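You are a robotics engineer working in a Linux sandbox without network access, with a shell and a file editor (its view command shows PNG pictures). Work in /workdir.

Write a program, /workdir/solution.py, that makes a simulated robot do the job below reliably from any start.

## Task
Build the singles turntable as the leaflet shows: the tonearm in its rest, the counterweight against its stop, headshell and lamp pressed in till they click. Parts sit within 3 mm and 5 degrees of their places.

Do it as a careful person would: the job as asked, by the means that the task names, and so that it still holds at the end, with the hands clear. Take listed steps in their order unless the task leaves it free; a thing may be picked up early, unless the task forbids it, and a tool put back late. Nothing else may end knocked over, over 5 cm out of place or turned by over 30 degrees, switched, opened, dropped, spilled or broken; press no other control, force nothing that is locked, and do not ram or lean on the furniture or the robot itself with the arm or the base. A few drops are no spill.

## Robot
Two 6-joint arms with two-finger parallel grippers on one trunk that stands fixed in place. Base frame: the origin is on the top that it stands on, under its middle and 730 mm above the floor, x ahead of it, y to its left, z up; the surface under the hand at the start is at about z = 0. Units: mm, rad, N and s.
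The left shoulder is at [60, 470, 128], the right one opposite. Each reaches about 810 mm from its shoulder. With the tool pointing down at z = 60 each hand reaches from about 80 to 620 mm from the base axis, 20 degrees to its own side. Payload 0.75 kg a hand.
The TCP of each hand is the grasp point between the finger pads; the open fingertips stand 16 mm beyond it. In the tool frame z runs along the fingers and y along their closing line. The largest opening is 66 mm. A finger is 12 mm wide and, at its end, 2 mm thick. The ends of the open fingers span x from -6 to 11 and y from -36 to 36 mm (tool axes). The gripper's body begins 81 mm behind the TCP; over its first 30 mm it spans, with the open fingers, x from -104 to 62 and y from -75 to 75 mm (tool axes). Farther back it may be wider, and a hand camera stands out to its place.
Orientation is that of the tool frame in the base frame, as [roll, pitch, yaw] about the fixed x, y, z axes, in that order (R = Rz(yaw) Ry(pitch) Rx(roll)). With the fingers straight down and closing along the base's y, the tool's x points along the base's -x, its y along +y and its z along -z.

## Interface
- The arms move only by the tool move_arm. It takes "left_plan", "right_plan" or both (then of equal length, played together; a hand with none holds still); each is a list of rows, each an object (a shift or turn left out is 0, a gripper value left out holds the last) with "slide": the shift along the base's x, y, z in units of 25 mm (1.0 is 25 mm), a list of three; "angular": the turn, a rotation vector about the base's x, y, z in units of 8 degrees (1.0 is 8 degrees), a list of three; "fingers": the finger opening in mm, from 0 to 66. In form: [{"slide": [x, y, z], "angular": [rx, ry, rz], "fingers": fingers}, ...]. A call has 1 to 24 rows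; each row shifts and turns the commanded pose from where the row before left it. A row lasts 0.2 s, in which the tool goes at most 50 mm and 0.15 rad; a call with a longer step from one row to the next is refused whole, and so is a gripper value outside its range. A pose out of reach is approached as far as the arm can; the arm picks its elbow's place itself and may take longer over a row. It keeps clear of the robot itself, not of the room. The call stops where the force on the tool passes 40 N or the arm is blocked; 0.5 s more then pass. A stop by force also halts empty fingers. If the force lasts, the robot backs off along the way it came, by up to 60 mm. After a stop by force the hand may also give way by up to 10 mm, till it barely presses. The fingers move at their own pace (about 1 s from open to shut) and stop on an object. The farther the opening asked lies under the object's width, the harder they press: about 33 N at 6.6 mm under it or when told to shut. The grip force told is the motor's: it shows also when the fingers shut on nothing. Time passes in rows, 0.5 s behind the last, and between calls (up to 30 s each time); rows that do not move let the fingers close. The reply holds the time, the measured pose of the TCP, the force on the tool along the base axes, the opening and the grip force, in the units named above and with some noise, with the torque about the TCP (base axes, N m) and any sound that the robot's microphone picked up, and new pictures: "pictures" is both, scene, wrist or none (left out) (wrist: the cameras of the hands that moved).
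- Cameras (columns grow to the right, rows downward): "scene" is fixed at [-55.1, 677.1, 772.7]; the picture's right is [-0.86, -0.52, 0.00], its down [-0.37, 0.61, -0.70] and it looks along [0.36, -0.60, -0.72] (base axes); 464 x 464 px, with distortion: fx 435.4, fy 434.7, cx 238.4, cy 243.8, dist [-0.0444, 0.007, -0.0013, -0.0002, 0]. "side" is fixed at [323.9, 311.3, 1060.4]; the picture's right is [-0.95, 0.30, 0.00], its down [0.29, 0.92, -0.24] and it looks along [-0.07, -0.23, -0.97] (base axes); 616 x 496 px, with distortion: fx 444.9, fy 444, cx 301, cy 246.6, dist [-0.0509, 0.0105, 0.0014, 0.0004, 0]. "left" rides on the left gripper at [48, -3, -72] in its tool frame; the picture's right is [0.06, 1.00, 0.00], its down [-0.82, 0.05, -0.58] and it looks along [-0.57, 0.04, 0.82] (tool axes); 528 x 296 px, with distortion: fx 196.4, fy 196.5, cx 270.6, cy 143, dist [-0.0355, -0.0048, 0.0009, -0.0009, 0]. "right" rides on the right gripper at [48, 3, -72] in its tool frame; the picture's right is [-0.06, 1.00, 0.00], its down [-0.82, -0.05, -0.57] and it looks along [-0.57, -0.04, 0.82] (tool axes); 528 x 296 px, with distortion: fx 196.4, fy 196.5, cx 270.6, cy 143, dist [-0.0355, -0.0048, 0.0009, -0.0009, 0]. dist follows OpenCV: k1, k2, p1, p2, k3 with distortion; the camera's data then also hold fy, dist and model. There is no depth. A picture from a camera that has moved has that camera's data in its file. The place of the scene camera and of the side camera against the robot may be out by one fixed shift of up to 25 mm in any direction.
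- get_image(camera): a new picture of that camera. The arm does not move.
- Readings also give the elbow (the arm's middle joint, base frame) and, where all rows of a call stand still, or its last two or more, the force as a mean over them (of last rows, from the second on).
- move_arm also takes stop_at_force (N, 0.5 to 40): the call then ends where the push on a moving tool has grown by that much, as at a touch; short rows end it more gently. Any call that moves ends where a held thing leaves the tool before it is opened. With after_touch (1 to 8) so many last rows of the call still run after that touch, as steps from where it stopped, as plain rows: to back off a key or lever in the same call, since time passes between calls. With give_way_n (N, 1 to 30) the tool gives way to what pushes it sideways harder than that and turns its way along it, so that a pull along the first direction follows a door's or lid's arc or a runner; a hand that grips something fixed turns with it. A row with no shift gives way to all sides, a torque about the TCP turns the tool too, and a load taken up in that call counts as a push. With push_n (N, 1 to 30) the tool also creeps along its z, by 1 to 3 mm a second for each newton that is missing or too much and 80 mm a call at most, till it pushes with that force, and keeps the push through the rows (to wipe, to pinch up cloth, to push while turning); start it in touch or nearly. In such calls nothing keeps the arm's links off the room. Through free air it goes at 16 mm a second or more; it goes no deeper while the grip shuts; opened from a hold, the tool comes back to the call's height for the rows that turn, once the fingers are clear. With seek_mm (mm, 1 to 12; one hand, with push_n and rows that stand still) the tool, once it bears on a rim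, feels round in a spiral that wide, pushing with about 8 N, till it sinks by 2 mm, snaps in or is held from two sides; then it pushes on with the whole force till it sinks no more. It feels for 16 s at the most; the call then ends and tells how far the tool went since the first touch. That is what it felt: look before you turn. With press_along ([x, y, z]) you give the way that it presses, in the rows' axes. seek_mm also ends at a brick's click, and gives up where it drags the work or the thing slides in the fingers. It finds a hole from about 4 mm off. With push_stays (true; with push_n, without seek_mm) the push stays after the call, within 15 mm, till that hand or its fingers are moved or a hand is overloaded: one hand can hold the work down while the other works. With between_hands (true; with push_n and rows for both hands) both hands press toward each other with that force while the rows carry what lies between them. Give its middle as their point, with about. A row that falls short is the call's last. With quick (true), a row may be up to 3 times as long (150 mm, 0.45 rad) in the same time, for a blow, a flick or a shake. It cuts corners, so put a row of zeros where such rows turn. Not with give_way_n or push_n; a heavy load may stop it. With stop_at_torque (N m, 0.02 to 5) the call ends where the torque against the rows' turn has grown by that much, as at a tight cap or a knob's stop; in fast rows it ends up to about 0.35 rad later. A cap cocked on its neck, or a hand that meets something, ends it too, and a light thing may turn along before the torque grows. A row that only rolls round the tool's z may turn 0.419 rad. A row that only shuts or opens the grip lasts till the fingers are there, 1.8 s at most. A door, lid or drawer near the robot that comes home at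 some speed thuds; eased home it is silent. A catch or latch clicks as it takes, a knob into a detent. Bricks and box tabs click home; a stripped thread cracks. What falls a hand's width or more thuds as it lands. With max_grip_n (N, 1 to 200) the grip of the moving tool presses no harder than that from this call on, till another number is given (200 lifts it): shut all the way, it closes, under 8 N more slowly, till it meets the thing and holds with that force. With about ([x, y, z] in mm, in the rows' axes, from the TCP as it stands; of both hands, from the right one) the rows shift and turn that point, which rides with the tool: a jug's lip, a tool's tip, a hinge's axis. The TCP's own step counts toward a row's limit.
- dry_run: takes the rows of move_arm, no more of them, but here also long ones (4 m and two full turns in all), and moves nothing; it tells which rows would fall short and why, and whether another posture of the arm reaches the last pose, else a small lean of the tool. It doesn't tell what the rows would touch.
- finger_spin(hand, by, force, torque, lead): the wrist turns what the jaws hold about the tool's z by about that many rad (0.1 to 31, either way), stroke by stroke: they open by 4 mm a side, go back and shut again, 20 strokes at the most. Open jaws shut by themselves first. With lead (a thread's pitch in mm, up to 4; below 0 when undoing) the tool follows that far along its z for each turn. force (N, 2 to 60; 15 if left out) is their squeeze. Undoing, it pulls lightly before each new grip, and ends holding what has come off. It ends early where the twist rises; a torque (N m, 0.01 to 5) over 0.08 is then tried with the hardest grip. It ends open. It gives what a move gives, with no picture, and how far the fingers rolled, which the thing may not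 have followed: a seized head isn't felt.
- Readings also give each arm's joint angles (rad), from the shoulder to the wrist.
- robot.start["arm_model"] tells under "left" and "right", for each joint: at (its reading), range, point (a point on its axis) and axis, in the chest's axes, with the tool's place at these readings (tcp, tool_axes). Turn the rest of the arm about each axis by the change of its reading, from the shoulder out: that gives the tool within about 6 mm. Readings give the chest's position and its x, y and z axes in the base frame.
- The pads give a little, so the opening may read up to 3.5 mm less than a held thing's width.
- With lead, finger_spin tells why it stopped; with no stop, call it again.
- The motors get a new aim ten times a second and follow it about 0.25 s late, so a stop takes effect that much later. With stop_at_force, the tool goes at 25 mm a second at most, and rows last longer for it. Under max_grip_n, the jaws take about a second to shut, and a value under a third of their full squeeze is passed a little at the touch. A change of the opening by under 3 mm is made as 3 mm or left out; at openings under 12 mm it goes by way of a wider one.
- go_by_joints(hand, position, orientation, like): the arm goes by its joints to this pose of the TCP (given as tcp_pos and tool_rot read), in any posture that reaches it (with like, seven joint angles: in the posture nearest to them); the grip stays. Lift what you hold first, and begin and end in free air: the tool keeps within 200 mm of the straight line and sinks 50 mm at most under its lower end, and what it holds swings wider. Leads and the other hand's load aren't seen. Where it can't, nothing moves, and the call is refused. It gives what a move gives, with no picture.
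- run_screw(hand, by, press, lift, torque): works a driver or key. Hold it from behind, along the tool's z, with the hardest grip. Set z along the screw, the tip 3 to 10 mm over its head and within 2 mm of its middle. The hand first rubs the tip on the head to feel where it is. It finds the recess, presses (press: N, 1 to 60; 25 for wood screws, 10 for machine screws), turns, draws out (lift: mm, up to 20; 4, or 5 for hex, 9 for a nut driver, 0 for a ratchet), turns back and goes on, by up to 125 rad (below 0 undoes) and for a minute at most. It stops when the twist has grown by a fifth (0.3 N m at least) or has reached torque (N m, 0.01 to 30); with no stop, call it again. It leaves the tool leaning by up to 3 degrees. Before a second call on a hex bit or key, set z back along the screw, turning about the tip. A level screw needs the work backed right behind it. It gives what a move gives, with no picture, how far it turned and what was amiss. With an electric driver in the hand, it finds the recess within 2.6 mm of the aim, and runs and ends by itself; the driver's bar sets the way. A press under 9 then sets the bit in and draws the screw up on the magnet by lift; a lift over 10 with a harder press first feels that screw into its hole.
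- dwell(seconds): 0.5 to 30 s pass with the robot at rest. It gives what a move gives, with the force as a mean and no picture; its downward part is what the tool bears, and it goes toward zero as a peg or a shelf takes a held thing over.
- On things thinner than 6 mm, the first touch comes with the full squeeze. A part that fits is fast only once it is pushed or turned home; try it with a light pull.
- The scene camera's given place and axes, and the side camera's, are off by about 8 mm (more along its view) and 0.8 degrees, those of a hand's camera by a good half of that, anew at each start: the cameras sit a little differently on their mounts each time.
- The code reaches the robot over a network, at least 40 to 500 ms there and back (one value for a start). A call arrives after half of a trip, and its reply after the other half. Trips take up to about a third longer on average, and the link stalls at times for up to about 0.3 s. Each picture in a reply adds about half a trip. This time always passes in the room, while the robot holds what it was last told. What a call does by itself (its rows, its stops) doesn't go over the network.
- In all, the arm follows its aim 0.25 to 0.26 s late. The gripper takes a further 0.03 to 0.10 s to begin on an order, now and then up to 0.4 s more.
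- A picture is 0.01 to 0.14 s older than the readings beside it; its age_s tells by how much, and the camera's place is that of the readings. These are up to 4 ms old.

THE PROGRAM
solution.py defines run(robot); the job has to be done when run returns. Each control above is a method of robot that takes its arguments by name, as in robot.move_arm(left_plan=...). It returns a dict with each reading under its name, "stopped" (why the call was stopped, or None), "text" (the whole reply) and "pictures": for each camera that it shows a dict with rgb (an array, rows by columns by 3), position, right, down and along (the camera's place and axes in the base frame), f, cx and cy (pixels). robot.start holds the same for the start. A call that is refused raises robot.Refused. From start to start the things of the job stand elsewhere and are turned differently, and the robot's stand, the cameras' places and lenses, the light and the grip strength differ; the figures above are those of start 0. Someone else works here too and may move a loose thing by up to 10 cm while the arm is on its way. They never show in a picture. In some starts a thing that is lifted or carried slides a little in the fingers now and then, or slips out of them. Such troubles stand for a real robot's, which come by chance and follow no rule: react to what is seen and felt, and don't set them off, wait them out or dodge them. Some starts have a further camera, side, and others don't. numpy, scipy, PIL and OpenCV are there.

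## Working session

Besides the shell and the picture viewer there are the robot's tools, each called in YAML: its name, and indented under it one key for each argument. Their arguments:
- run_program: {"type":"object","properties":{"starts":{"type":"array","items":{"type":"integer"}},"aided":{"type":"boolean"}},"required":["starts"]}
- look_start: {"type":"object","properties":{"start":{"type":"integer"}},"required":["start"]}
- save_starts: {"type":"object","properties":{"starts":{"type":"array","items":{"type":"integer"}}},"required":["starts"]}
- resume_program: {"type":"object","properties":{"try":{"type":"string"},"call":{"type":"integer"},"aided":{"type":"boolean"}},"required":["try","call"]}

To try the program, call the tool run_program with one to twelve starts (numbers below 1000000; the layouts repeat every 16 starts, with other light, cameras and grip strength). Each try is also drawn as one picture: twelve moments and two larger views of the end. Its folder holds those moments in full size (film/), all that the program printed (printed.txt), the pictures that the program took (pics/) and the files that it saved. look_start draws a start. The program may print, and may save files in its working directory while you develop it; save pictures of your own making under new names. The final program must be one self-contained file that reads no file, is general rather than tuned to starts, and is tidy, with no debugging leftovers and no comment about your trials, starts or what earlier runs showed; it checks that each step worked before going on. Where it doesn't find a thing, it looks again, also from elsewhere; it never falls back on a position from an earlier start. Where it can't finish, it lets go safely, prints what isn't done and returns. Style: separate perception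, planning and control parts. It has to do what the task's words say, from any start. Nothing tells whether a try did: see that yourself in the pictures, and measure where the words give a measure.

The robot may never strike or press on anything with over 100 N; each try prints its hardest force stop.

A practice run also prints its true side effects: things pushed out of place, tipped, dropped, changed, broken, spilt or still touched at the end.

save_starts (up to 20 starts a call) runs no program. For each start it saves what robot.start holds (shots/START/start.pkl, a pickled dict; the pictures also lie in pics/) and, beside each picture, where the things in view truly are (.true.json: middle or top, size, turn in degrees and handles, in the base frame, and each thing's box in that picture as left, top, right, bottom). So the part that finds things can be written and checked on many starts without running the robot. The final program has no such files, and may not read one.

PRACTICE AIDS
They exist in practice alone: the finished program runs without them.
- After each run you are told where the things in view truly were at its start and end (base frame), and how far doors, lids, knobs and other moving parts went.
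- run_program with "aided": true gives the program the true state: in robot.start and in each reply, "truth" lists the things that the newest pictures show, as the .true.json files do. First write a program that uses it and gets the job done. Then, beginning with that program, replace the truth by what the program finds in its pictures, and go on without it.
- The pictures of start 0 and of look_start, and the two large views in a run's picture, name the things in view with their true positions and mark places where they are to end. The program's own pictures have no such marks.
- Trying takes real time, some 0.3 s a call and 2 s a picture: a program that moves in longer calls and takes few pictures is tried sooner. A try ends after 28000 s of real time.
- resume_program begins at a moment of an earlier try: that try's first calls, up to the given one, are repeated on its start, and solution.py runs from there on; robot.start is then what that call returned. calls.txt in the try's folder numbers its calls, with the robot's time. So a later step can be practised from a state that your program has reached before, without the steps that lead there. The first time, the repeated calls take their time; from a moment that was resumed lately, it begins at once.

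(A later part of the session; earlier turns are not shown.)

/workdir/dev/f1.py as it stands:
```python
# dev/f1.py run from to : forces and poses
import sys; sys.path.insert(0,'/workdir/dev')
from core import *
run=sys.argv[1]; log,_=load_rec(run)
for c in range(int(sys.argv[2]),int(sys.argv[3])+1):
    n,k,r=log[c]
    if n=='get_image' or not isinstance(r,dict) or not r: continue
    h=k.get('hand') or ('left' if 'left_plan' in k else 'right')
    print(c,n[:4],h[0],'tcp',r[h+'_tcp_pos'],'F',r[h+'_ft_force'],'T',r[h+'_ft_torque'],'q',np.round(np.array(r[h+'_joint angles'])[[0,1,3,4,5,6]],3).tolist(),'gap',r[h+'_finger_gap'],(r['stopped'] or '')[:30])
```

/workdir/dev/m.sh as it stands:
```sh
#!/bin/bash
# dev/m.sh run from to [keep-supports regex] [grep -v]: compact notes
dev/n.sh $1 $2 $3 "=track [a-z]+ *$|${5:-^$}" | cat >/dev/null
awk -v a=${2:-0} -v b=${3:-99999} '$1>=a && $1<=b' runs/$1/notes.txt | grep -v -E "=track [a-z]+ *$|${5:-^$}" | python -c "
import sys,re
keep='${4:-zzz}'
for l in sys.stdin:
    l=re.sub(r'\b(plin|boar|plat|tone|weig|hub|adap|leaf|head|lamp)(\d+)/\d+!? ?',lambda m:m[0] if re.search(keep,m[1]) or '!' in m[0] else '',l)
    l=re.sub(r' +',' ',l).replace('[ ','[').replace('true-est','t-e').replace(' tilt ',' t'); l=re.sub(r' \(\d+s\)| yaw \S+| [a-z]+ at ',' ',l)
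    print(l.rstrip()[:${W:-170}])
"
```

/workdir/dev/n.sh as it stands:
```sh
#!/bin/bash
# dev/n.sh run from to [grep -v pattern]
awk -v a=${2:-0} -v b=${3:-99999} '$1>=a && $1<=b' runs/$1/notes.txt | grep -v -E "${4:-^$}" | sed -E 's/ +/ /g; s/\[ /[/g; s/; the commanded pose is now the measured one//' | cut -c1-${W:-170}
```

```bash
cd /workdir && echo '{}' > dev/cfg.json; W=170 dev/m.sh 032_start1002 0 900 'zzz' "=observe|=look |=sight|=gap|>> *stops so far|=locate plinth|locate plinth|^ *[0-9]* *locate|=track" | head -120
```

```text
 2 survey
 25 fit hub
 97 >> right hand out of reach, approached as far as the arm can: row 10 (row 10: the arm would meet the robot's body; short by 18.0 mm and 0.035 rad)
 98 UNABLE locate hub : the right arm has not got to where it was sent (it fell short)
 98 fit hub
 190 >> right hand out of reach, approached as far as the arm can: row 18 (row 18: the arm would meet the robot's body; short by 9.0 mm and 0.017 rad)
 191 REFUSED it found no way there; nothing moved
 191 UNABLE locate hub : the right arm has not got to where it was sent (it fell short)
 191 fit hub
 287 =locate hub [235.6 139.1 62.3] t0.6 t-e [-5.6 0.9 -1.3] t0
 287 =sits hub True aside 0.3 short 0.3 t0.6 [235.6 139.1 62.3] t0.6 t-e [-5.6 0.9 -1.3] t0
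 287 =sits hub True aside 0.3 short 0.3 t0.6 [235.6 139.1 62.3] t0.6 t-e [-5.6 0.9 -1.3] t0
 287 fit platter
 293 =locate platter [236.4 139. 65.8] t0.6 t-e [-5.4 1. 0.2] t0
 293 =sits platter True aside 0.4 short -1.2 t0.4 [236.4 139. 65.8] t0.6 t-e [-5.4 1. 0.2] t0
 293 =sits platter True aside 0.4 short -1.2 t0.4 [236.4 139. 65.8] t0.6 t-e [-5.4 1. 0.2] t0
 293 fit adapter
 297 =locate adapter [236.4 139.1 86.9] t2.0 t-e [-6.4 0.9 -0.9] t0
 297 =sits adapter True aside 0.4 short -0.5 t2.0 [236.4 139.1 86.9] t2.0 t-e [-6.4 0.9 -0.9] t0
 297 =sits adapter True aside 0.4 short -0.5 t2.0 [236.4 139.1 86.9] t2.0 t-e [-6.4 0.9 -0.9] t0
 297 fit tonearm
 434 >> left hand out of reach, approached as far as the arm can: row 3 (row 3: the arm would meet the robot's body; short by 25.0 mm and 0.087 rad)
 435 UNABLE locate tonearm : the left arm has not got to where it was sent (it fell short)
 435 fit tonearm
 639 UNABLE locate tonearm : the tonearm is nowhere to be seen
 639 fit tonearm
 667 =locate tonearm [262. -7.5 90.8] t1.6 t-e [-4. 2.5 0.2] t90
 667 =sits tonearm True aside 0.9 short -1.3 t1.6 [262. -7.5 90.8] t1.6 t-e [-4. 2.5 0.2] t90
 667 =sits tonearm True aside 0.9 short -1.3 t1.6 [262. -7.5 90.8] t1.6 t-e [-4. 2.5 0.2] t90
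 667 fit weight
 724 =locate weight [332.1 -6.6 101. ] t88.5 t-e [-6.1 1.6 0. ] t90
 724 =sits weight True aside 0.4 short 0.8 t1.9 [332.1 -6.6 101. ] t88.5 t-e [-6.1 1.6 0. ] t90
 724 =sits weight True aside 0.4 short 0.8 t1.9 [332.1 -6.6 101. ] t88.5 t-e [-6.1 1.6 0. ] t90
 724 fit headshell
 740 =locate headshell [157.9 -7.1 97.6] t0.5 t-e [-3.9 1.1 -0.6] t90
 740 =sits headshell False aside 0.3 short 0.2 t0.4 [157.9 -7.1 97.6] t0.5 t-e [-3.9 1.1 -0.6] t90
 740 take headshell
 740 =choose_grip headshell <left w18 d4 lean0 op36 c0.1>
 740 grasp headshell
 749 =home_in left 1.06
 750 =grasp headshell [-26.8 0. 4.4] gap 16.0
 751 =withdraw headshell aside 2.7 short 0.4 t1.5
 752 =take headshell [157.9 -5.4 98.2] t1.1 t-e [-4.9 1.4 -1.2] t90
 752 =make_ready headshell <left w18 d4 lean0 op36 c0.1>
 752 present headshell
 753 >> heard: pop
 758 =home_in left 0.38
 758 =present headshell aside 0.3 short 12.2 t0.2
 758 insert headshell
 760 =press left 4N aside 2.1 short 2.2 t0.7 gap 16.2
 762 =push left 8N off [0.2 -1.9 -0.8] [-0.1 0.1 -0.2] F[-6.0, -5.8, 0.9] aside 0.9 short 1.8 t0.4
 763 =push left 12N off [0. -1.8 -0.9] [-0.2 0.1 -0. ] F[-9.0, -5.9, 1.6] aside 0.8 short 1.7 t0.3
 764 =push left 15N off [0.1 -1.9 -1.1] [-0.2 0. -0.2] F[-11.0, -10.1, 2.9] aside 1.0 short 1.5 t0.3
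 765 >> heard: snap
 765 =push left 18N off [0.8 -1.7 -1.1] [-0.2 -0.2 -0.3] F[-13.6, -6.8, 1.4] aside 0.8 short 0.5 t0.1
 766 =insert headshell aside 0.3 short 0.6 t0.0
 766 release headshell
 769 =release headshell aside 0.1 short 0.2 t0.0
 769 =sits headshell True aside 0.1 short 0.2 t0.0 [158. -6.9 97.7] t0.7 t-e [-6. 1.9 -0.7] t90
 769 fit lamp
 829 UNABLE locate lamp : the right arm has not got to where it was sent (it lagged far behind)
 829 fit lamp
```

```bash
cd /workdir && W=170 dev/m.sh 032_start1002 769 1100 'zzz' "=observe|=look |=gap|>> *stops so far|=locate plinth|locate plinth|^ *[0-9]* *locate|=track|=sight plinth" | head -90;  python dev/f1.py 032_start1002 95 98;  python dev/f1.py 032_start1002 188 192; python dev/f1.py 032_start1002 433 435; python dev/f1.py 032_start1002 826 830
```

```text
 769 =release headshell aside 0.1 short 0.2 t0.0
 769 =sits headshell True aside 0.1 short 0.2 t0.0 [158. -6.9 97.7] t0.7 t-e [-6. 1.9 -0.7] t90
 769 fit lamp
 773 =sight board [m-19 s0.29/20 o-2.1]
 776 =sight lamp [m-37 s0.07/78 o1.0] [m-43 s0.11/124 o0.8] [m-45 s0.07/58 o0.8]
 782 =sight lamp [m-34 s0.01/21 o1.1] [m-39 s0.01/26 o0.7] [m-40 s0.01/29 o0.8]
 788 =sight lamp [m0 s0.32/63 o0.4] [m-4 s0.38/55 o0.1] [m-4 s0.38/55 o0.1]
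 794 =sight lamp [m-38 s0.08/21 o1.1] [m-39 s0.02/22 o1.0] [m-42 s0.05/21 o0.5]
 801 =sight lamp [m-35 s0.25/29 o1.1] [m-35 s0.27/48 o0.7] [m-36 s0.30/29 o0.6]
 809 =sight lamp [m-4 s0.28/28 o-0.6] [m-11 s0.18/20 o-1.5] [m-11 s0.18/20 o-1.5]
 815 =sight lamp [m1 s0.48/33 o-0.2] [m0 s0.45/24 o-0.1] [m-4 s0.54/19 o-0.3]
 823 =sight lamp [m3 s0.51/32 o-0.2] [m3 s0.54/31 o0.2] [m-10 s0.40/35 o-0.2]
 829 UNABLE locate lamp : the right arm has not got to where it was sent (it lagged far behind)
 829 fit lamp
 839 =sight board [m-26 s0.24/48 o-2.0]
 839 =sight lamp [m-51 s0.06/105 o0.9] [m-65 s0.05/100 o0.5] [m-65 s0.05/100 o0.5]
 841 =sight board [m-30 s0.29/45 o-1.9]
 845 =sight lamp [m-40 s0.04/45 o0.9] [m-42 s0.02/36 o0.9] [m-42 s0.01/39 o0.7]
 851 =sight lamp [m-1 s0.28/70 o0.5] [m-6 s0.31/62 o0.2] [m-6 s0.31/62 o0.2]
 857 =sight lamp [m-39 s0.29/56 o0.6] [m-40 s0.28/55 o0.6] [m-41 s0.27/45 o0.6]
 864 =sight lamp [m-32 s0.30/18 o0.9] [m-40 s0.24/57 o0.6] [m-41 s0.18/46 o0.5]
 872 =sight lamp [m3 s0.55/19 o0.2] [m3 s0.72/11 o-0.4] [m3 s0.72/11 o-0.4]
 879 =sight lamp [m-10 s0.44/2 o1.4] [m-22 s0.21/3 o0.1] [m-36 s0.00/0 o0.0]
 887 =sight lamp [m0 s0.51/6 o-1.2] [m-0 s0.45/5 o-1.2] [m-0 s0.24/12 o0.9]
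 894 =sight lamp [m-21 s0.49/6 o-1.6] [m-24 s0.53/9 o0.3] [m-28 s0.28/4 o0.0]
 901 =sight lamp [m-18 s0.45/13 o1.4] [m-22 s0.78/4 o-0.5] [m-22 s0.78/4 o-0.5]
 907 =sight lamp [m3 s0.77/18 o1.0] [m-12 s0.67/17 o0.5] [m-14 s0.69/20 o0.9]
 914 =sight lamp [m79 s0.66/159 o0.9] [m74 s0.65/157 o1.0] [m62 s0.69/152 o1.0]
 914 =locate lamp [-77.9 100. 10.3] t80.6 t-e [-4.1 4. -2.3] t90
 914 =sits lamp False aside 225.5 short -58.4 t80.6 [-77.9 100. 10.3] t80.6 t-e [-4.1 4. -2.3] t90
 914 take lamp
 914 =choose_grip lamp <left w14 d11 lean1 op32 c0.4> 37s
 914 grasp lamp
 923 UNABLE home_in left : the left hand does not come to rest where it should
 925 fit lamp
 939 =sight lamp [m79 s0.69/156 o1.0] [m74 s0.70/140 o1.0] [m72 s0.69/148 o1.0]
 939 =locate lamp [-79.3 102. 13.1] t95.5 t-e [-2.7 2. -5.1] t90
 939 =sits lamp False aside 228.5 short -54.9 t95.5 [-79.3 102. 13.1] t95.5 t-e [-2.7 2. -5.1] t90
 939 take lamp
 939 =choose_grip lamp <left w14 d8 lean20 op32 c1.6> 27s
 939 grasp lamp
 948 UNABLE home_in left : the left hand does not come to rest where it should
 950 fit lamp
 963 =sight lamp [m72 s0.67/162 o1.0] [m70 s0.67/156 o1.0] [m70 s0.69/140 o1.1]
 963 =locate lamp [-78.5 101.7 12.8] t92.6 t-e [-3.5 2.3 -4.8] t90
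 963 =sits lamp False aside 227.7 short -55.3 t92.6 [-78.5 101.7 12.8] t92.6 t-e [-3.5 2.3 -4.8] t90
 963 take lamp
 963 =choose_grip lamp <left w14 d8 lean10 op32 c5.5> 26s
 963 grasp lamp
 974 UNABLE home_in left : the left hand does not come to rest where it should
 976 fit lamp
 990 =sight lamp [m81 s0.70/150 o1.0] [m79 s0.69/147 o1.0] [m75 s0.70/141 o1.0]
 990 =locate lamp [-78.5 101.8 11.5] t93.4 t-e [-3.5 2.2 -3.5] t90
 990 =sits lamp False aside 227.9 short -56.7 t93.4 [-78.5 101.8 11.5] t93.4 t-e [-3.5 2.2 -3.5] t90
 990 take lamp
 990 =choose_grip lamp <left w14 d8 lean20 op32 c7.8> 37s
 990 grasp lamp
1000 UNABLE home_in left : the left hand does not come to rest where it should
1002 fit lamp
1015 =sight lamp [m82 s0.68/157 o1.0] [m79 s0.67/165 o1.0] [m69 s0.61/162 o0.9]
1015 =locate lamp [-78.3 101.9 11.7] t94.4 t-e [-3.7 2.1 -3.7] t90
1015 =sits lamp False aside 227.9 short -56.3 t94.4 [-78.3 101.9 11.7] t94.4 t-e [-3.7 2.1 -3.7] t90
1015 take lamp
1015 =choose_grip lamp <right w14 d13 lean31 op23 c6.3> 39s
1015 grasp lamp
1017 UNABLE grasp lamp : no clear way for the arm
1017 fit lamp
1028 =sight lamp [m76 s0.68/165 o1.0] [m73 s0.68/148 o1.0] [m72 s0.68/138 o0.9]
1028 =locate lamp [-79. 101.9 12.9] t94.0 t-e [-3. 2.1 -4.9] t90
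1028 =sits lamp False aside 228.6 short -55.1 t94.0 [-79. 101.9 12.9] t94.0 t-e [-3. 2.1 -4.9] t90
1028 take lamp
1028 =choose_grip lamp <right w14 d11 lean31 op23 c6.9> 32s
1028 grasp lamp
1030 UNABLE grasp lamp : no clear way for the arm
1030 fit lamp
1041 =sight lamp [m78 s0.66/153 o1.0] [m77 s0.64/162 o1.0] [m60 s0.63/142 o0.9]
1041 =locate lamp [-78.4 102. 11.3] t94.8 t-e [-3.6 2. -3.3] t90
1041 =sits lamp False aside 228.3 short -56.7 t94.8 [-78.4 102. 11.3] t94.8 t-e [-3.6 2. -3.3] t90
1041 take lamp
1041 =choose_grip lamp <right w14 d13 lean31 op23 c6.9> 47s
1041 grasp lamp
1043 UNABLE grasp lamp : no clear way for the arm
1043 fit lamp
1054 =sight lamp [m74 s0.67/158 o1.0] [m72 s0.66/162 o1.0] [m58 s0.64/138 o0.8]
1054 =locate lamp [-78.7 101.9 12.5] t93.3 t-e [-3.3 2.1 -4.5] t90
1054 =sits lamp False aside 228.5 short -55.6 t93.3 [-78.7 101.9 12.5] t93.3 t-e [-3.3 2.1 -4.5] t90
1054 take lamp
1054 =choose_grip lamp <right w14 d13 lean31 op23 c5.1> 36s
1054 grasp lamp
1056 UNABLE grasp lamp : no clear way for the arm
96 move r tcp [-14.9, -118.8, 403.8] F [1.2, 0.0, 2.7] T [0.18, 0.02, 0.01] q [1.869, -0.134, 1.178, -0.159, 1.681, -0.553] gap 66.1 
97 move r tcp [-84.1, -83.8, 266.1] F [1.0, -0.9, 5.1] T [0.1, -0.08, -0.07] q [2.011, 0.147, 1.267, -0.173, 1.667, -1.063] gap 66.1 
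98 go_b r tcp [-84.3, -83.9, 265.9] F [-1.3, 0.1, -0.1] T [0.08, 0.02, 0.01] q [2.012, 0.148, 1.267, -0.173, 1.667, -1.061] gap 66.1 
188 move r tcp [231.1, -313.5, 243.7] F [-1.8, -2.1, 1.7] T [-0.1, 0.24, 0.02] q [0.66, -0.459, 1.967, 0.094, 1.578, 0.195] gap 66.1 
189 move r tcp [102.1, -175.2, 131.9] F [1.4, -6.8, -1.2] T [-0.22, 0.03, -0.08] q [1.627, -0.028, 1.976, -0.302, 1.403, -1.333] gap 66.1 
190 move r tcp [-84.0, -26.0, 142.7] F [3.1, -6.5, -0.7] T [-0.21, -0.19, -0.13] q [2.046, 0.248, 1.595, -0.433, 1.117, -1.969] gap 66.1 
192 move r tcp [157.1, -190.0, 115.6] F [0.3, 2.8, -5.1] T [0.11, -0.03, 0.08] q [1.436, 0.024, 1.981, -0.304, 1.4, -1.421] gap 66.1 
434 move l tcp [-90.3, 75.2, 207.6] F [-3.6, -8.4, 0.2] T [0.02, -0.09, -0.03] q [2.051, 0.257, 1.323, -0.251, 1.632, -1.089] gap 65.5 
435 go_b l tcp [-90.6, 75.2, 207.5] F [0.0, 2.9, -2.2] T [-0.1, -0.01, -0.01] q [2.053, 0.257, 1.323, -0.25, 1.632, -1.087] gap 65.5 
826 move r tcp [103.9, -43.0, 184.1] F [3.1, 11.5, 2.6] T [0.0, -0.05, 0.02] q [1.354, 0.393, 1.21, 0.251, 1.758, 0.826] gap 66.1 
828 move r tcp [419.8, -82.9, 184.0] F [-6.0, -6.8, -0.7] T [-0.15, 0.17, -0.04] q [0.84, 0.45, 1.1, -0.045, 1.37, 0.314] gap 66.1 
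829 go_b r tcp [420.2, -83.0, 184.2] F [2.7, 2.3, 1.0] T [-0.08, 0.19, 0.03] q [0.84, 0.45, 1.098, -0.047, 1.37, 0.314] gap 66.1 
830 move r tcp [275.6, 9.6, 232.9] F [2.4, 3.8, -2.3] T [0.05, -0.12, -0.06] q [0.956, 0.414, 1.084, 0.531, 1.421, 1.97] gap 66.1 
```

```bash
cd /workdir && ls && ls src dev && wc -l src/*.py && cat dev/cfg.json
```

```text
dev
pics
runs
shots
solution.py
src
start0
tab.py
dev:
a1.py
a2.py
af.py
b1.py
b1a.pkl
b1b.pkl
b2.py
b3.py
ba.py
base.py
build.py
c1.py
c5.py
c6.py
c7.py
c8.py
c9.py
cal.pkl
cfg.json
core.py
cr.py
cr2.py
cradle_views.pkl
ctl0.py
dimfit.py
dims.json
dims0.json
dims_new.json
e1.py
e2.py
e_grip.py
e_joint.py
e_joint2.py
e_k.py
e_lag.py
e_lag2.py
e_lag3.py
ed.py
f1.py
f2.py
f3.py
f4.py
fing.py
fric.py
g1.py
g2.py
gt
gt.py
hooks.py
j1.py
j2.py
j3.py
j4.py
j5.py
k1.py
k2.py
k3.py
kin0.py
ks.py
l1.py
l2.py
l3.py
l4.py
lint.py
m.sh
m1.pkl
mem.py
model0.py
mont.py
n.sh
ortho.py
p1.py
p2.py
p3.py
p4.py
peck.py
pmodel.py
q1.py
q2.py
q3.py
q4.py
q5.py
r1.py
r2.py
rec.py
s1.py
s2.py
s3.py
selfcheck.py
sol_021.py
sol_022.py
solution_030.py
src_021
src_022
src_023
src_024
src_028
src_029
sweeps.pkl
t1.py
t2.py
t3.py
t4.py
t5.py
t6.py
t7.py
tb.py
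tones.json
tones.py
trace.py
v1.py
v10.py
v11.py
v12.py
v13.py
v14.py
v15.py
v2.py
v3.py
v4.py
v5.py
v6.py
v7.py
v8.py
v9.py

src:
00_head.py
10_geometry.py
15_linkage.py
20_models.py
30_camera.py
35_world.py
40_find.py
50_plan.py
60_control.py
70_job.py
    19 src/00_head.py
   306 src/10_geometry.py
    68 src/15_linkage.py
   168 src/20_models.py
   202 src/30_camera.py
   291 src/35_world.py
   329 src/40_find.py
   555 src/50_plan.py
   249 src/60_control.py
   510 src/70_job.py
  2697 total
{}
```

```bash
cd /workdir && cat src/70_job.py
```

```text
# ======================================================================================
# The job
# ======================================================================================

class Missing(Unable):
    """A thing was not found although the whole work area was searched."""


class Askew(Unable):
    """A part does not lie in the fingers as it was thought to."""


class Scout:
    """Takes the hand cameras to where they are needed, and keeps the estimate true."""

    def __init__(self, motion):
        self.motion, self.arms, self.world = motion, motion.arms, motion.world
        self.support = {}

    def look(self, hand, without=()):
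        """Take in a picture from where a hand is, and tell each thing's support in it."""
        self.motion.check_load(hand)
        for name in self.world.children(hand):
            self.world.loosen(name, 0.25)
        self.support = observe(self.world, self.arms.view(hand), without)
        return self.support

    def sweep(self):
        """Pictures of the whole work area from above; one with the fingers half shut shows where each camera sits."""
        views = []
        for hand, side in (("right", -1), ("left", 1)):
            for y, tilt, opening in ((540, 0, WIDEST), (380, 0, 25), (220, 0, WIDEST), (115, 15, WIDEST)):
                tool = Pose(pointing(-90 * side, tilt), (290, side * y, 260))
                self.motion.travel(hand, self.arms.linkages[hand].solve(tool))
                if abs(self.arms.gap(hand) - opening) > 5:
                    self.arms.fingers(hand, opening)
                views.append(self.arms.view(hand))
                self.world.add_view(views[-1])
            calibrate(self.world, hand, [view for view in views if view.hand == hand])
        return views

    def survey(self):
        """Find the things from above. Of one that is seen only dimly, the likeliest spot is noted."""
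        world, views = self.world, self.sweep()
        for name in ("plinth", "board", "leaflet", "platter", "hub", "adapter", "lamp"):
            if name in world.parent:
                continue
            found = sight(world, name, views, rounds=FAR if name in UPRIGHT else FAR[1:] if name == "platter" else NEAR)
            if found and found[0].sound:
                world.adopt(found[0].world)
                if name == "board":
                    for part, cradle in CRADLES.items():
                        world.put(part, world.pose("board") @ cradle, TUMBLING, share=0.4)
                    world.fit(views, list(CRADLES))
            elif found:
                self.motion.lost[name] = found[0].world.centre(name)

    def look_at(self, target, distance, without=(), earlier=(), hands=HANDS):
        """A view of a spot, from another side than some earlier views; None where no idle hand gets there."""
        for hand in filter(self.world.children, HANDS):
            self.motion.go_home(hand)
        eyes = [self.world.camera(view).t for view in earlier]
        options = [Planner(self.world, hand).viewpoints(target, self.arms.angles(hand), distance, eyes, without)
                   for hand in hands if not self.world.children(hand)]
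        return self._look_from(heapq.merge(*options, key=lambda option: option[0]), without)

    def _look_from(self, viewpoints, without=()):
        for _, hand, angles in itertools.islice(viewpoints, 5):
            with suppress(Blocked):
                self.motion.travel(hand, angles)
                if self.arms.gap(hand) < 45:
                    self.arms.fingers(hand, WIDEST)
                self.look(hand, without)
                return self.world.views[-1]
        return None

    def look_around(self, target, without=(), distance=70):
        first = self.look_at(target, distance, without)
        second = first and self.look_at(target, distance, without, [first], [first.hand])
        return [view for view in (first, second) if view]

    def look_across(self, name):
        """Have the idle hand look at a held part along the line on which the fingers close, if it gets there."""
        holder = self.world.parent[name]
        hand, target = OTHER[holder], self.motion.pose(name)(PARTS[name].guides).mean(0)
        self.world.loosen(name, 0.6)
        self._look_from(self.motion.planner(hand).viewpoints(target, self.arms.angles(hand), without=[name],
                                                             along=self.motion.tool(holder).R[:, 1]))
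        self.motion.go_home(hand)

    def locate(self, name):
        """Find a thing's pose from close by. Where it is not at its last place, search ever further from there."""
        world = self.world
        last = world.centre(name) if name in world.parent else self.motion.lost.get(name, np.array([300, -200, 0]))
        if self._examine(name, last):
            return
        if not world.children(name):
            world.forget(name)
        spots = sorted(SEARCH_SPOTS, key=lambda spot: np.linalg.norm(spot[:2] - last[:2]))
        for first in range(0, len(spots), 3):
            world.drop_views()
            views = [view for view in (self.look_at(spot, 170, [name]) for spot in spots[first:first + 3]) if view]
            found = views and sight(world, name, views)
            if found and found[0].promising and self._examine(name, found[0].world.centre(name)):
                return
        raise Missing(f"the {name} is nowhere to be seen")

    def _examine(self, name, spot):
        """Look for a thing at a spot and, if it seems to be nearby, there; tell whether it was found."""
        world = self.world
        for _ in range(3):
            world.drop_views()
            views = self.look_around(np.r_[spot[:2], np.clip(spot[2], 10, 110)], [name], 200 if name in UPRIGHT else 70)
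            found = views and sight(world, name, views, spot, 140, FAR if name in UPRIGHT else NEAR)
            if not found or not found[0].promising:
                return False
            spot, last = found[0].world.centre(name), spot
            if np.linalg.norm((spot - last)[:2]) < 30:
                best = self._make_sure(name, views, found)
                if best.sound:
                    world.adopt(best.world)
                return best.sound
        return False

    def _make_sure(self, name, views, found):
        """Add views from further sides while it is in doubt which way round a part lies; return the best sighting."""
        while len(views) < 4 and is_in_doubt(name, found):
            spot = found[0].world.centre(name)
            view = self.look_at(spot, 70, [name], views, [views[0].hand])
            if not view:
                break
            views = views + [view]
            found = sight(self.world, name, views, spot, 40, known=[found[0].world.pose(name)])
        return found[0]


class Job:
    """The steps of the leaflet, each checked before the next."""

    TRIES = 12
    POKES = (8, 12, 16, 20, 25, 30)
    TAPS = (0, 180, 90, 270, 45, 225, 135, 315, 0, 180)     # the directions, in degrees, in which to feel for a hole

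    def __init__(self, robot):
        self.arms = Arms(robot)
        self.world = World(self.arms.linkages, self.arms.mounts)
        self.motion = Motion(self.arms, self.world)
        self.scout = Scout(self.motion)
        self.seated, self.clicked, self.failures = set(), set(), dict.fromkeys(PARTS, 0)

    def holder(self, name):
        return self.world.parent.get(name) if self.world.parent.get(name) in HANDS else None

    def way(self, name):
        return self.world.pose(PARTS[name].mate).R @ PARTS[name].way

    def misfit(self, name):
        return PARTS[name].misfit(self.world.pose(PARTS[name].mate), self.motion.pose(name))

    # ---- taking

    def grasp(self, name, stance):
        """Close in on a part by sight and shut the fingers on it. Returns its pose in the tool's frame."""
        motion, arms, hand, grip = self.motion, self.arms, stance.hand, stance.grip
        planned = stance.tool
        for standoff in (STANDOFF, 22):
            motion.move(hand, backed(stance.tool, standoff))
            if abs(arms.gap(hand) - stance.opening) > 2:
                arms.fingers(hand, stance.opening)
            support = self.scout.look(hand)[name]
            pose = motion.pose(name) if self.holder(name) else as_it_rests(name, motion.pose(name))
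            stance.tool = nearest_tool([pose @ turn_ for turn_ in PARTS[name].alike], grip.held, stance.tool)
            if support.denies or stance.tool.apart(planned) > (25 if self.holder(name) else 10):
                raise Unable(f"the {name} is no longer where it was")
        try:
            motion.home_in(hand, stance.tool, stance.tool.R[:, 2], grip.pads, 1.2)
            arms.fingers(hand, 0)
            if not grip.least < arms.gap(hand) < grip.width + 3:
                raise Unable(f"the fingers have not got hold of the {name}")
        except Unable:
            self.world.shunned[hand].append(stance.tool)
            arms.fingers(hand, stance.opening)
            motion.back_off(hand)
            raise
        motion.grips[hand] = grip
        return grip.held.moved((motion.tool(hand).inv(stance.tool(grip.spot)) - grip.spot) * [1, 0, 1])

    def check_hold(self, name, hand):
        if self.scout.look(hand)[name].denies:
            raise Askew(f"the {name} does not lie in the fingers as it should")

    def take(self, name):
        """Take a part up from where it lies, or draw it off its mate if it is on that askew."""
        engaged = PARTS[name].has_entered(self.misfit(name))
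        for rider in self.world.children(name):
            self.seated.discard(rider)
            self.motion.lose(rider)
        stance = choose_grip(self.world, name) or choose_grip(self.world, name, leeway=LEEWAY)
        if not stance:
            raise Unable(f"the {name} lies where no hand can take it")
        held = self.grasp(name, stance)
        board = self.scout.support.get("board")
        self.world.drop_views()
        self.world.hold(name, stance.hand, held)
        self.clicked.discard(name)
        if engaged:
            self.withdraw(name)
        else:
            self.motion.slide(stance.hand, self.motion.tool(stance.hand).moved(45 * Z))
        self.check_hold(name, stance.hand)
        if board and board.share > 0.6 and self.scout.support["board"].denies:
            self.world.shunned[stance.hand].append(stance.tool)
            self.let_go(name, stance.opening)
            raise Unable(f"the board has come up with the {name}")

    def hand_over(self, name, handover):
        giver, taker = handover.giving.hand, handover.taking.hand
        self.motion.travel(giver, self.world.angles_for(giver, handover.giving.tool))
        self.world.drop_views()
        self.check_hold(name, giver)
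        self.world.doubt(self.world.views[-1], spread(4, 1))
        held = self.grasp(name, handover.taking)
        self.arms.fingers(giver, handover.giving.opening)
        self.world.hold(name, taker, held)
        self.motion.back_off(giver)
        self.check_hold(name, taker)

    def grip(self, name):
        return self.motion.grips[self.holder(name)].holding(self.world.mean[name])

    def make_ready(self, name):
        """Change the hold on a part, in mid-air or by way of the table, till it can be seated. Returns that stance."""
        for changes in range(5):
            hand, grip = self.holder(name), self.grip(name)
            stance = grip.cost < MAKESHIFT and Planner(self.world, hand, leeway=LEEWAY).leaving(name, grip, 35)
            cost = stance.cost - 5 * (1 + changes) if stance else STRANDED
            if cost < HANDING:
                return stance
            relay = Relay(self.world, name, hand, LEEWAY)
            parking = relay.parking(grip, min(cost - PARKING, 16))
            handover = relay.handover(grip, PARKING + parking.cost + 5 * changes if parking else cost)
            if handover:
                self.hand_over(name, handover)
            elif stance and not parking:
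                return stance
            else:
                self.put_down(name, parking)
                self.scout.locate(name)
                self.take(name)
        raise Askew(f"the {name} cannot be seated as it is held")

    # ---- seating

    def seating_tool(self, name, stance):
        """Where a stance's tool has to be, by the newest estimate, for its part to sit."""
        return nearest_tool(PARTS[name].seats(self.world.pose(PARTS[name].mate)), self.world.mean[name], stance.tool)

    def present(self, name, stance):
        """Bring a held part, by sight, in line with its seat and just short of its mate."""
        world, motion, part, hand = self.world, self.motion, PARTS[name], stance.hand
        planned = stance.tool

        def before(distance):
            stance.tool = self.seating_tool(name, stance)
            if stance.tool.apart(planned, 60) > 25:
                raise Unable(f"the {name} or its seat has shifted")
            return stance.tool.moved(-(part.depth + distance) * self.way(name))

        world.drop_views()
        for distance in (18, 9, 9, 9):
            aimed = before(distance)
            motion.move(hand, aimed)
            self.check_hold(name, hand)
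            for thing in {"plinth", part.mate} - {"hub"}:
                if self.scout.support[thing].denies:
                    raise Unable(f"the {thing} is not where it was thought to be")
            if distance == 18 and (name == "lamp" or self.failures[name]):
                self.scout.look_across(name)
            if distance < 18 and aimed.apart(before(distance)) < 2:
                break
        self.line_up(name, stance.tool)

    def line_up(self, name, line):
        """Bring a held part to just short of its mate, on the line along which the tool would come to a pose."""
        part, way = PARTS[name], self.way(name)
        self.motion.home_in(self.holder(name), line.moved(-(part.depth + 2) * way), way,
                            self.world.mean[name](part.guides), 0.7)

    def enter(self, name, line, reach):
        """Tap a lined-up part on its mate till it goes in, each time a little aside of where it has sunk deepest.

        A tap goes so many mm at most. Returns the line on which the part went in.
        """
        part, hand, way = PARTS[name], self.holder(name), self.way(name)
        aside, guides = 1.7 * unit(np.cross(way, line.R[:, 1])), self.world.mean[name](part.guides)
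        best, least = line, np.inf
        for direction in (None, *self.TAPS):
            if direction is not None:
                self.check_hold(name, hand)
                if np.linalg.norm(self.world.mean[name](part.guides) - guides, axis=1).max() > 3:
                    raise Unable(f"the {name} has shifted in the fingers")
                line = best.moved(turn(way, direction) @ aside)
                self.line_up(name, line)
            self.arms.press(hand, way, 4, reach)
            misfit = self.misfit(name)
            if part.has_entered(misfit):
                return line
            if misfit.short < least - 0.4:
                best, least = line, misfit.short
        raise Unable(f"the {name} has not found its way onto its seat")

    def insert(self, name, stance):
        """Ease a presented part onto its mate and push it home."""
        arms, part, hand, clicks = self.arms, PARTS[name], stance.hand, self.arms.clicks
        line = self.enter(name, stance.tool, part.depth + 4)
        if not (part.clicks and arms.clicks > clicks):
            self.check_entry(name, hand)
            self.motion.shove(hand, line, self.way(name), self.world.mean[name](part.guides[0]), part.forces)
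        if part.clicks and arms.clicks > clicks:
            self.clicked.add(name)
        elif part.clicks and part.button is None:
            self.check_entry(name, hand)
            raise Unable(f"the {name} has not clicked")

    def glide(self, name, stance):
        """Slide a presented part along its mate, and leave it lightly pushed against its stop."""
        hand, way = stance.hand, self.way(name)
        self.enter(name, stance.tool, 12)
        for _ in range(3):
            self.motion.advance(hand, self.seating_tool(name, stance).moved(3 * way), way)
            reached = self.misfit(name).short < 2
            self.check_entry(name, hand)
            if reached:
                return
        if self.misfit(name).short > 5:
            raise Unable(f"the {name} has stuck on its way")

    def look_after_touch(self, name, hand):
        """Look at a part and at all that a push on it may have shifted, and tell the part's support."""
        self.world.loosen("plinth", 0.1)
        if PARTS[name].mate != "plinth":
            self.world.loosen(PARTS[name].mate, 0.7)
        return self.scout.look(hand)[name]

    def check_entry(self, name, hand):
        self.world.loosen(name, 0.3)
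        if self.look_after_touch(name, hand).denies or not PARTS[name].has_entered(self.misfit(name)):
            raise Unable(f"the {name} has not gone onto its seat")

    def withdraw(self, name):
        """Draw a held part back from its mate, if it is at that."""
        hand, misfit, depth = self.holder(name), self.misfit(name), PARTS[name].depth
        if misfit.aside < 30 and -30 < misfit.short < depth + 10:
            self.motion.slide(hand, self.motion.tool(hand).moved((misfit.short - depth - 14) * self.way(name)), Motion.SLOW)

    def settle(self, name, along=0):
        """From now on, take a part to be on its seat, give or take so many mm along its way."""
        part = PARTS[name]
        pose = self.world.pose(part.mate).inv @ self.motion.pose(name)
        seat = part.nearest_seat(Pose(), pose)
        seat.R = swing(pose.R[:, 2], seat.R[:, 2]) @ pose.R
        self.world.put(name, seat, part.slack(along), part.mate, 0.7)

    def release(self, name, stance):
        self.settle(name, along=4)
        self.arms.fingers(stance.hand, stance.opening)
        self.world.drop_views()
        self.motion.back_off(stance.hand)
        self.check_seat(name, stance.hand)

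    def check_seat(self, name, hand):
        if self.look_after_touch(name, hand).weak:
            raise Unable(f"the {name} does not seem to sit right")

    def poke(self, name):
        """Press a part that has entered its mate home with shut fingertips."""
        world, motion, part = self.world, self.motion, PARTS[name]
        stances = [stance for stance in (Planner(world, hand).poking(name) for hand in HANDS) if stance]
        if not stances:
            raise Unable(f"no hand can press on the {name}")
        stance = min(stances, key=lambda each: each.cost + 2 * (each.hand != world.views[-1].hand))
        hand, way, clicks = stance.hand, self.way(name), self.arms.clicks

        def above(distance):
            return stance.tool.moved(world.pose(name)(part.button) - stance.tool(FINGERTIP) - distance * way)

        motion.move(hand, above(40))
        self.check_entry(name, hand)
        self.arms.fingers(hand, 0)
        motion.slide(hand, above(14))
        self.check_entry(name, hand)
        motion.home_in(hand, above(3), way, [FINGERTIP], 0.8)
        self.arms.press(hand, way, 3, 6)
        motion.shove(hand, motion.tool(hand), way, FINGERTIP, self.POKES)
        if self.arms.clicks > clicks:
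            self.clicked.add(name)
            self.settle(name)
        motion.slide(hand, above(40))
        self.arms.fingers(hand, WIDEST)
        self.check_seat(name, hand)

    def sits(self, name):
        return self.misfit(name).none and (name in self.clicked or not PARTS[name].clicks)

    def fit(self, name):
        """One try at a step of the leaflet, from wherever the part is."""
        part = PARTS[name]
        for other in PARTS:
            if other != name and self.holder(other):
                self.put_down(other)
        if "plinth" not in self.world.parent or self.failures[name]:
            self.scout.locate("plinth")
        if not self.holder(name):
            self.scout.locate(name)
            if not (self.sits(name) or part.button is not None and part.has_entered(self.misfit(name))):
                self.take(name)
        if self.holder(name):
            stance = self.make_ready(name)
            self.present(name, stance)
            (self.glide if part.glides else self.insert)(name, stance)
            self.release(name, stance)
        if part.button is not None and not self.sits(name):
            self.poke(name)
        if not self.sits(name):
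            raise Unable(f"the {name} does not seem to sit right")
        self.settle(name)

    def put_down(self, name, stance=None):
        """Lay a held part on the table: as planned, else ready to be seated, else just as it hangs from the hand."""
        hand, grip = self.holder(name), self.grip(name)
        planner, hanging = Planner(self.world, hand, leeway=LEEWAY), [-grip.held.R[2]]
        stance = (stance or planner.parking(name, grip, PARTS[name].rests, 16, takers=[hand])
                  or planner.parking(name, grip, hanging, room=90) or planner.parking(name, grip, hanging, room=15))
        if not stance:
            raise Unable(f"there is no room to put the {name} down")
        self.motion.move(hand, stance.tool.moved(25 * Z))
        self.let_go(name, stance.opening)

    def let_go(self, name, opening):
        """Lower a held part till it bears on what lies under it, and leave it there."""
        hand = self.holder(name)
        for _ in range(8):
            height = self.motion.tool(hand).t[2]
            self.arms.press(hand, -Z, 4, 30)
            if height - self.motion.tool(hand).t[2] < 35:
                break
        pose = self.motion.pose(name)
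        self.arms.fingers(hand, opening)
        self.world.put(name, pose, TUMBLING)
        self.motion.back_off(hand)

    def review(self, name):
        """Look at a seated part once more, and open its step again unless it plainly sits."""
        self.world.drop_views()
        self.world.loosen("plinth", 0.2)
        self.world.loosen(name, 0.7)
        if self.scout.look_at(self.world.centre(name), 70) and (self.scout.support[name].weak or not self.sits(name)):
            self.seated.discard(name)

    # ---- the whole

    def attempt(self, step, *arguments):
        """Do a step, and return the trouble that it ran into, if any."""
        try:
            step(*arguments)
        except Exception as trouble:
            print(f"Trouble: {trouble}.")
            return trouble
        return None

    def recover(self, name, trouble):
        """Clear up after a failed try at a step."""
        self.failures[name] += self.TRIES // 3 if isinstance(trouble, Missing) else 1
        if self.holder(name):
            self.attempt(self.withdraw, name)
        if self.holder(name) and (isinstance(trouble, Askew) or self.failures[name] % 3 == 0):
            self.attempt(self.put_down, name)
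        if PARTS[name].mate == "tonearm":
            self.attempt(self.review, "tonearm")

    def open_steps(self):
        return [name for name in PARTS if name not in self.seated]

    def assemble(self):
        """Do the open steps in their order, till none is left or one has failed too often."""
        while self.open_steps() and self.failures[self.open_steps()[0]] < self.TRIES:
            name = self.open_steps()[0]
            trouble = self.attempt(self.fit, name)
            if trouble:
                self.recover(name, trouble)
            else:
                self.seated.add(name)

    def build(self):
        self.attempt(self.scout.survey)
        self.assemble()
        if not self.open_steps():
            for name in list(PARTS)[:0:-1]:
                self.attempt(self.review, name)
            self.assemble()
        for hand in HANDS:
            for name in self.world.children(hand):
                if self.attempt(self.put_down, name) and self.holder(name):
                    self.attempt(self.let_go, name, min(self.arms.gap(hand) + 10, WIDEST))
            self.attempt(self.motion.go_home, hand)
        print("Not done: " + ", ".join(self.open_steps()) + "." if self.open_steps() else "The turntable is built.")


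def run(robot):
    Job(robot).build()
```

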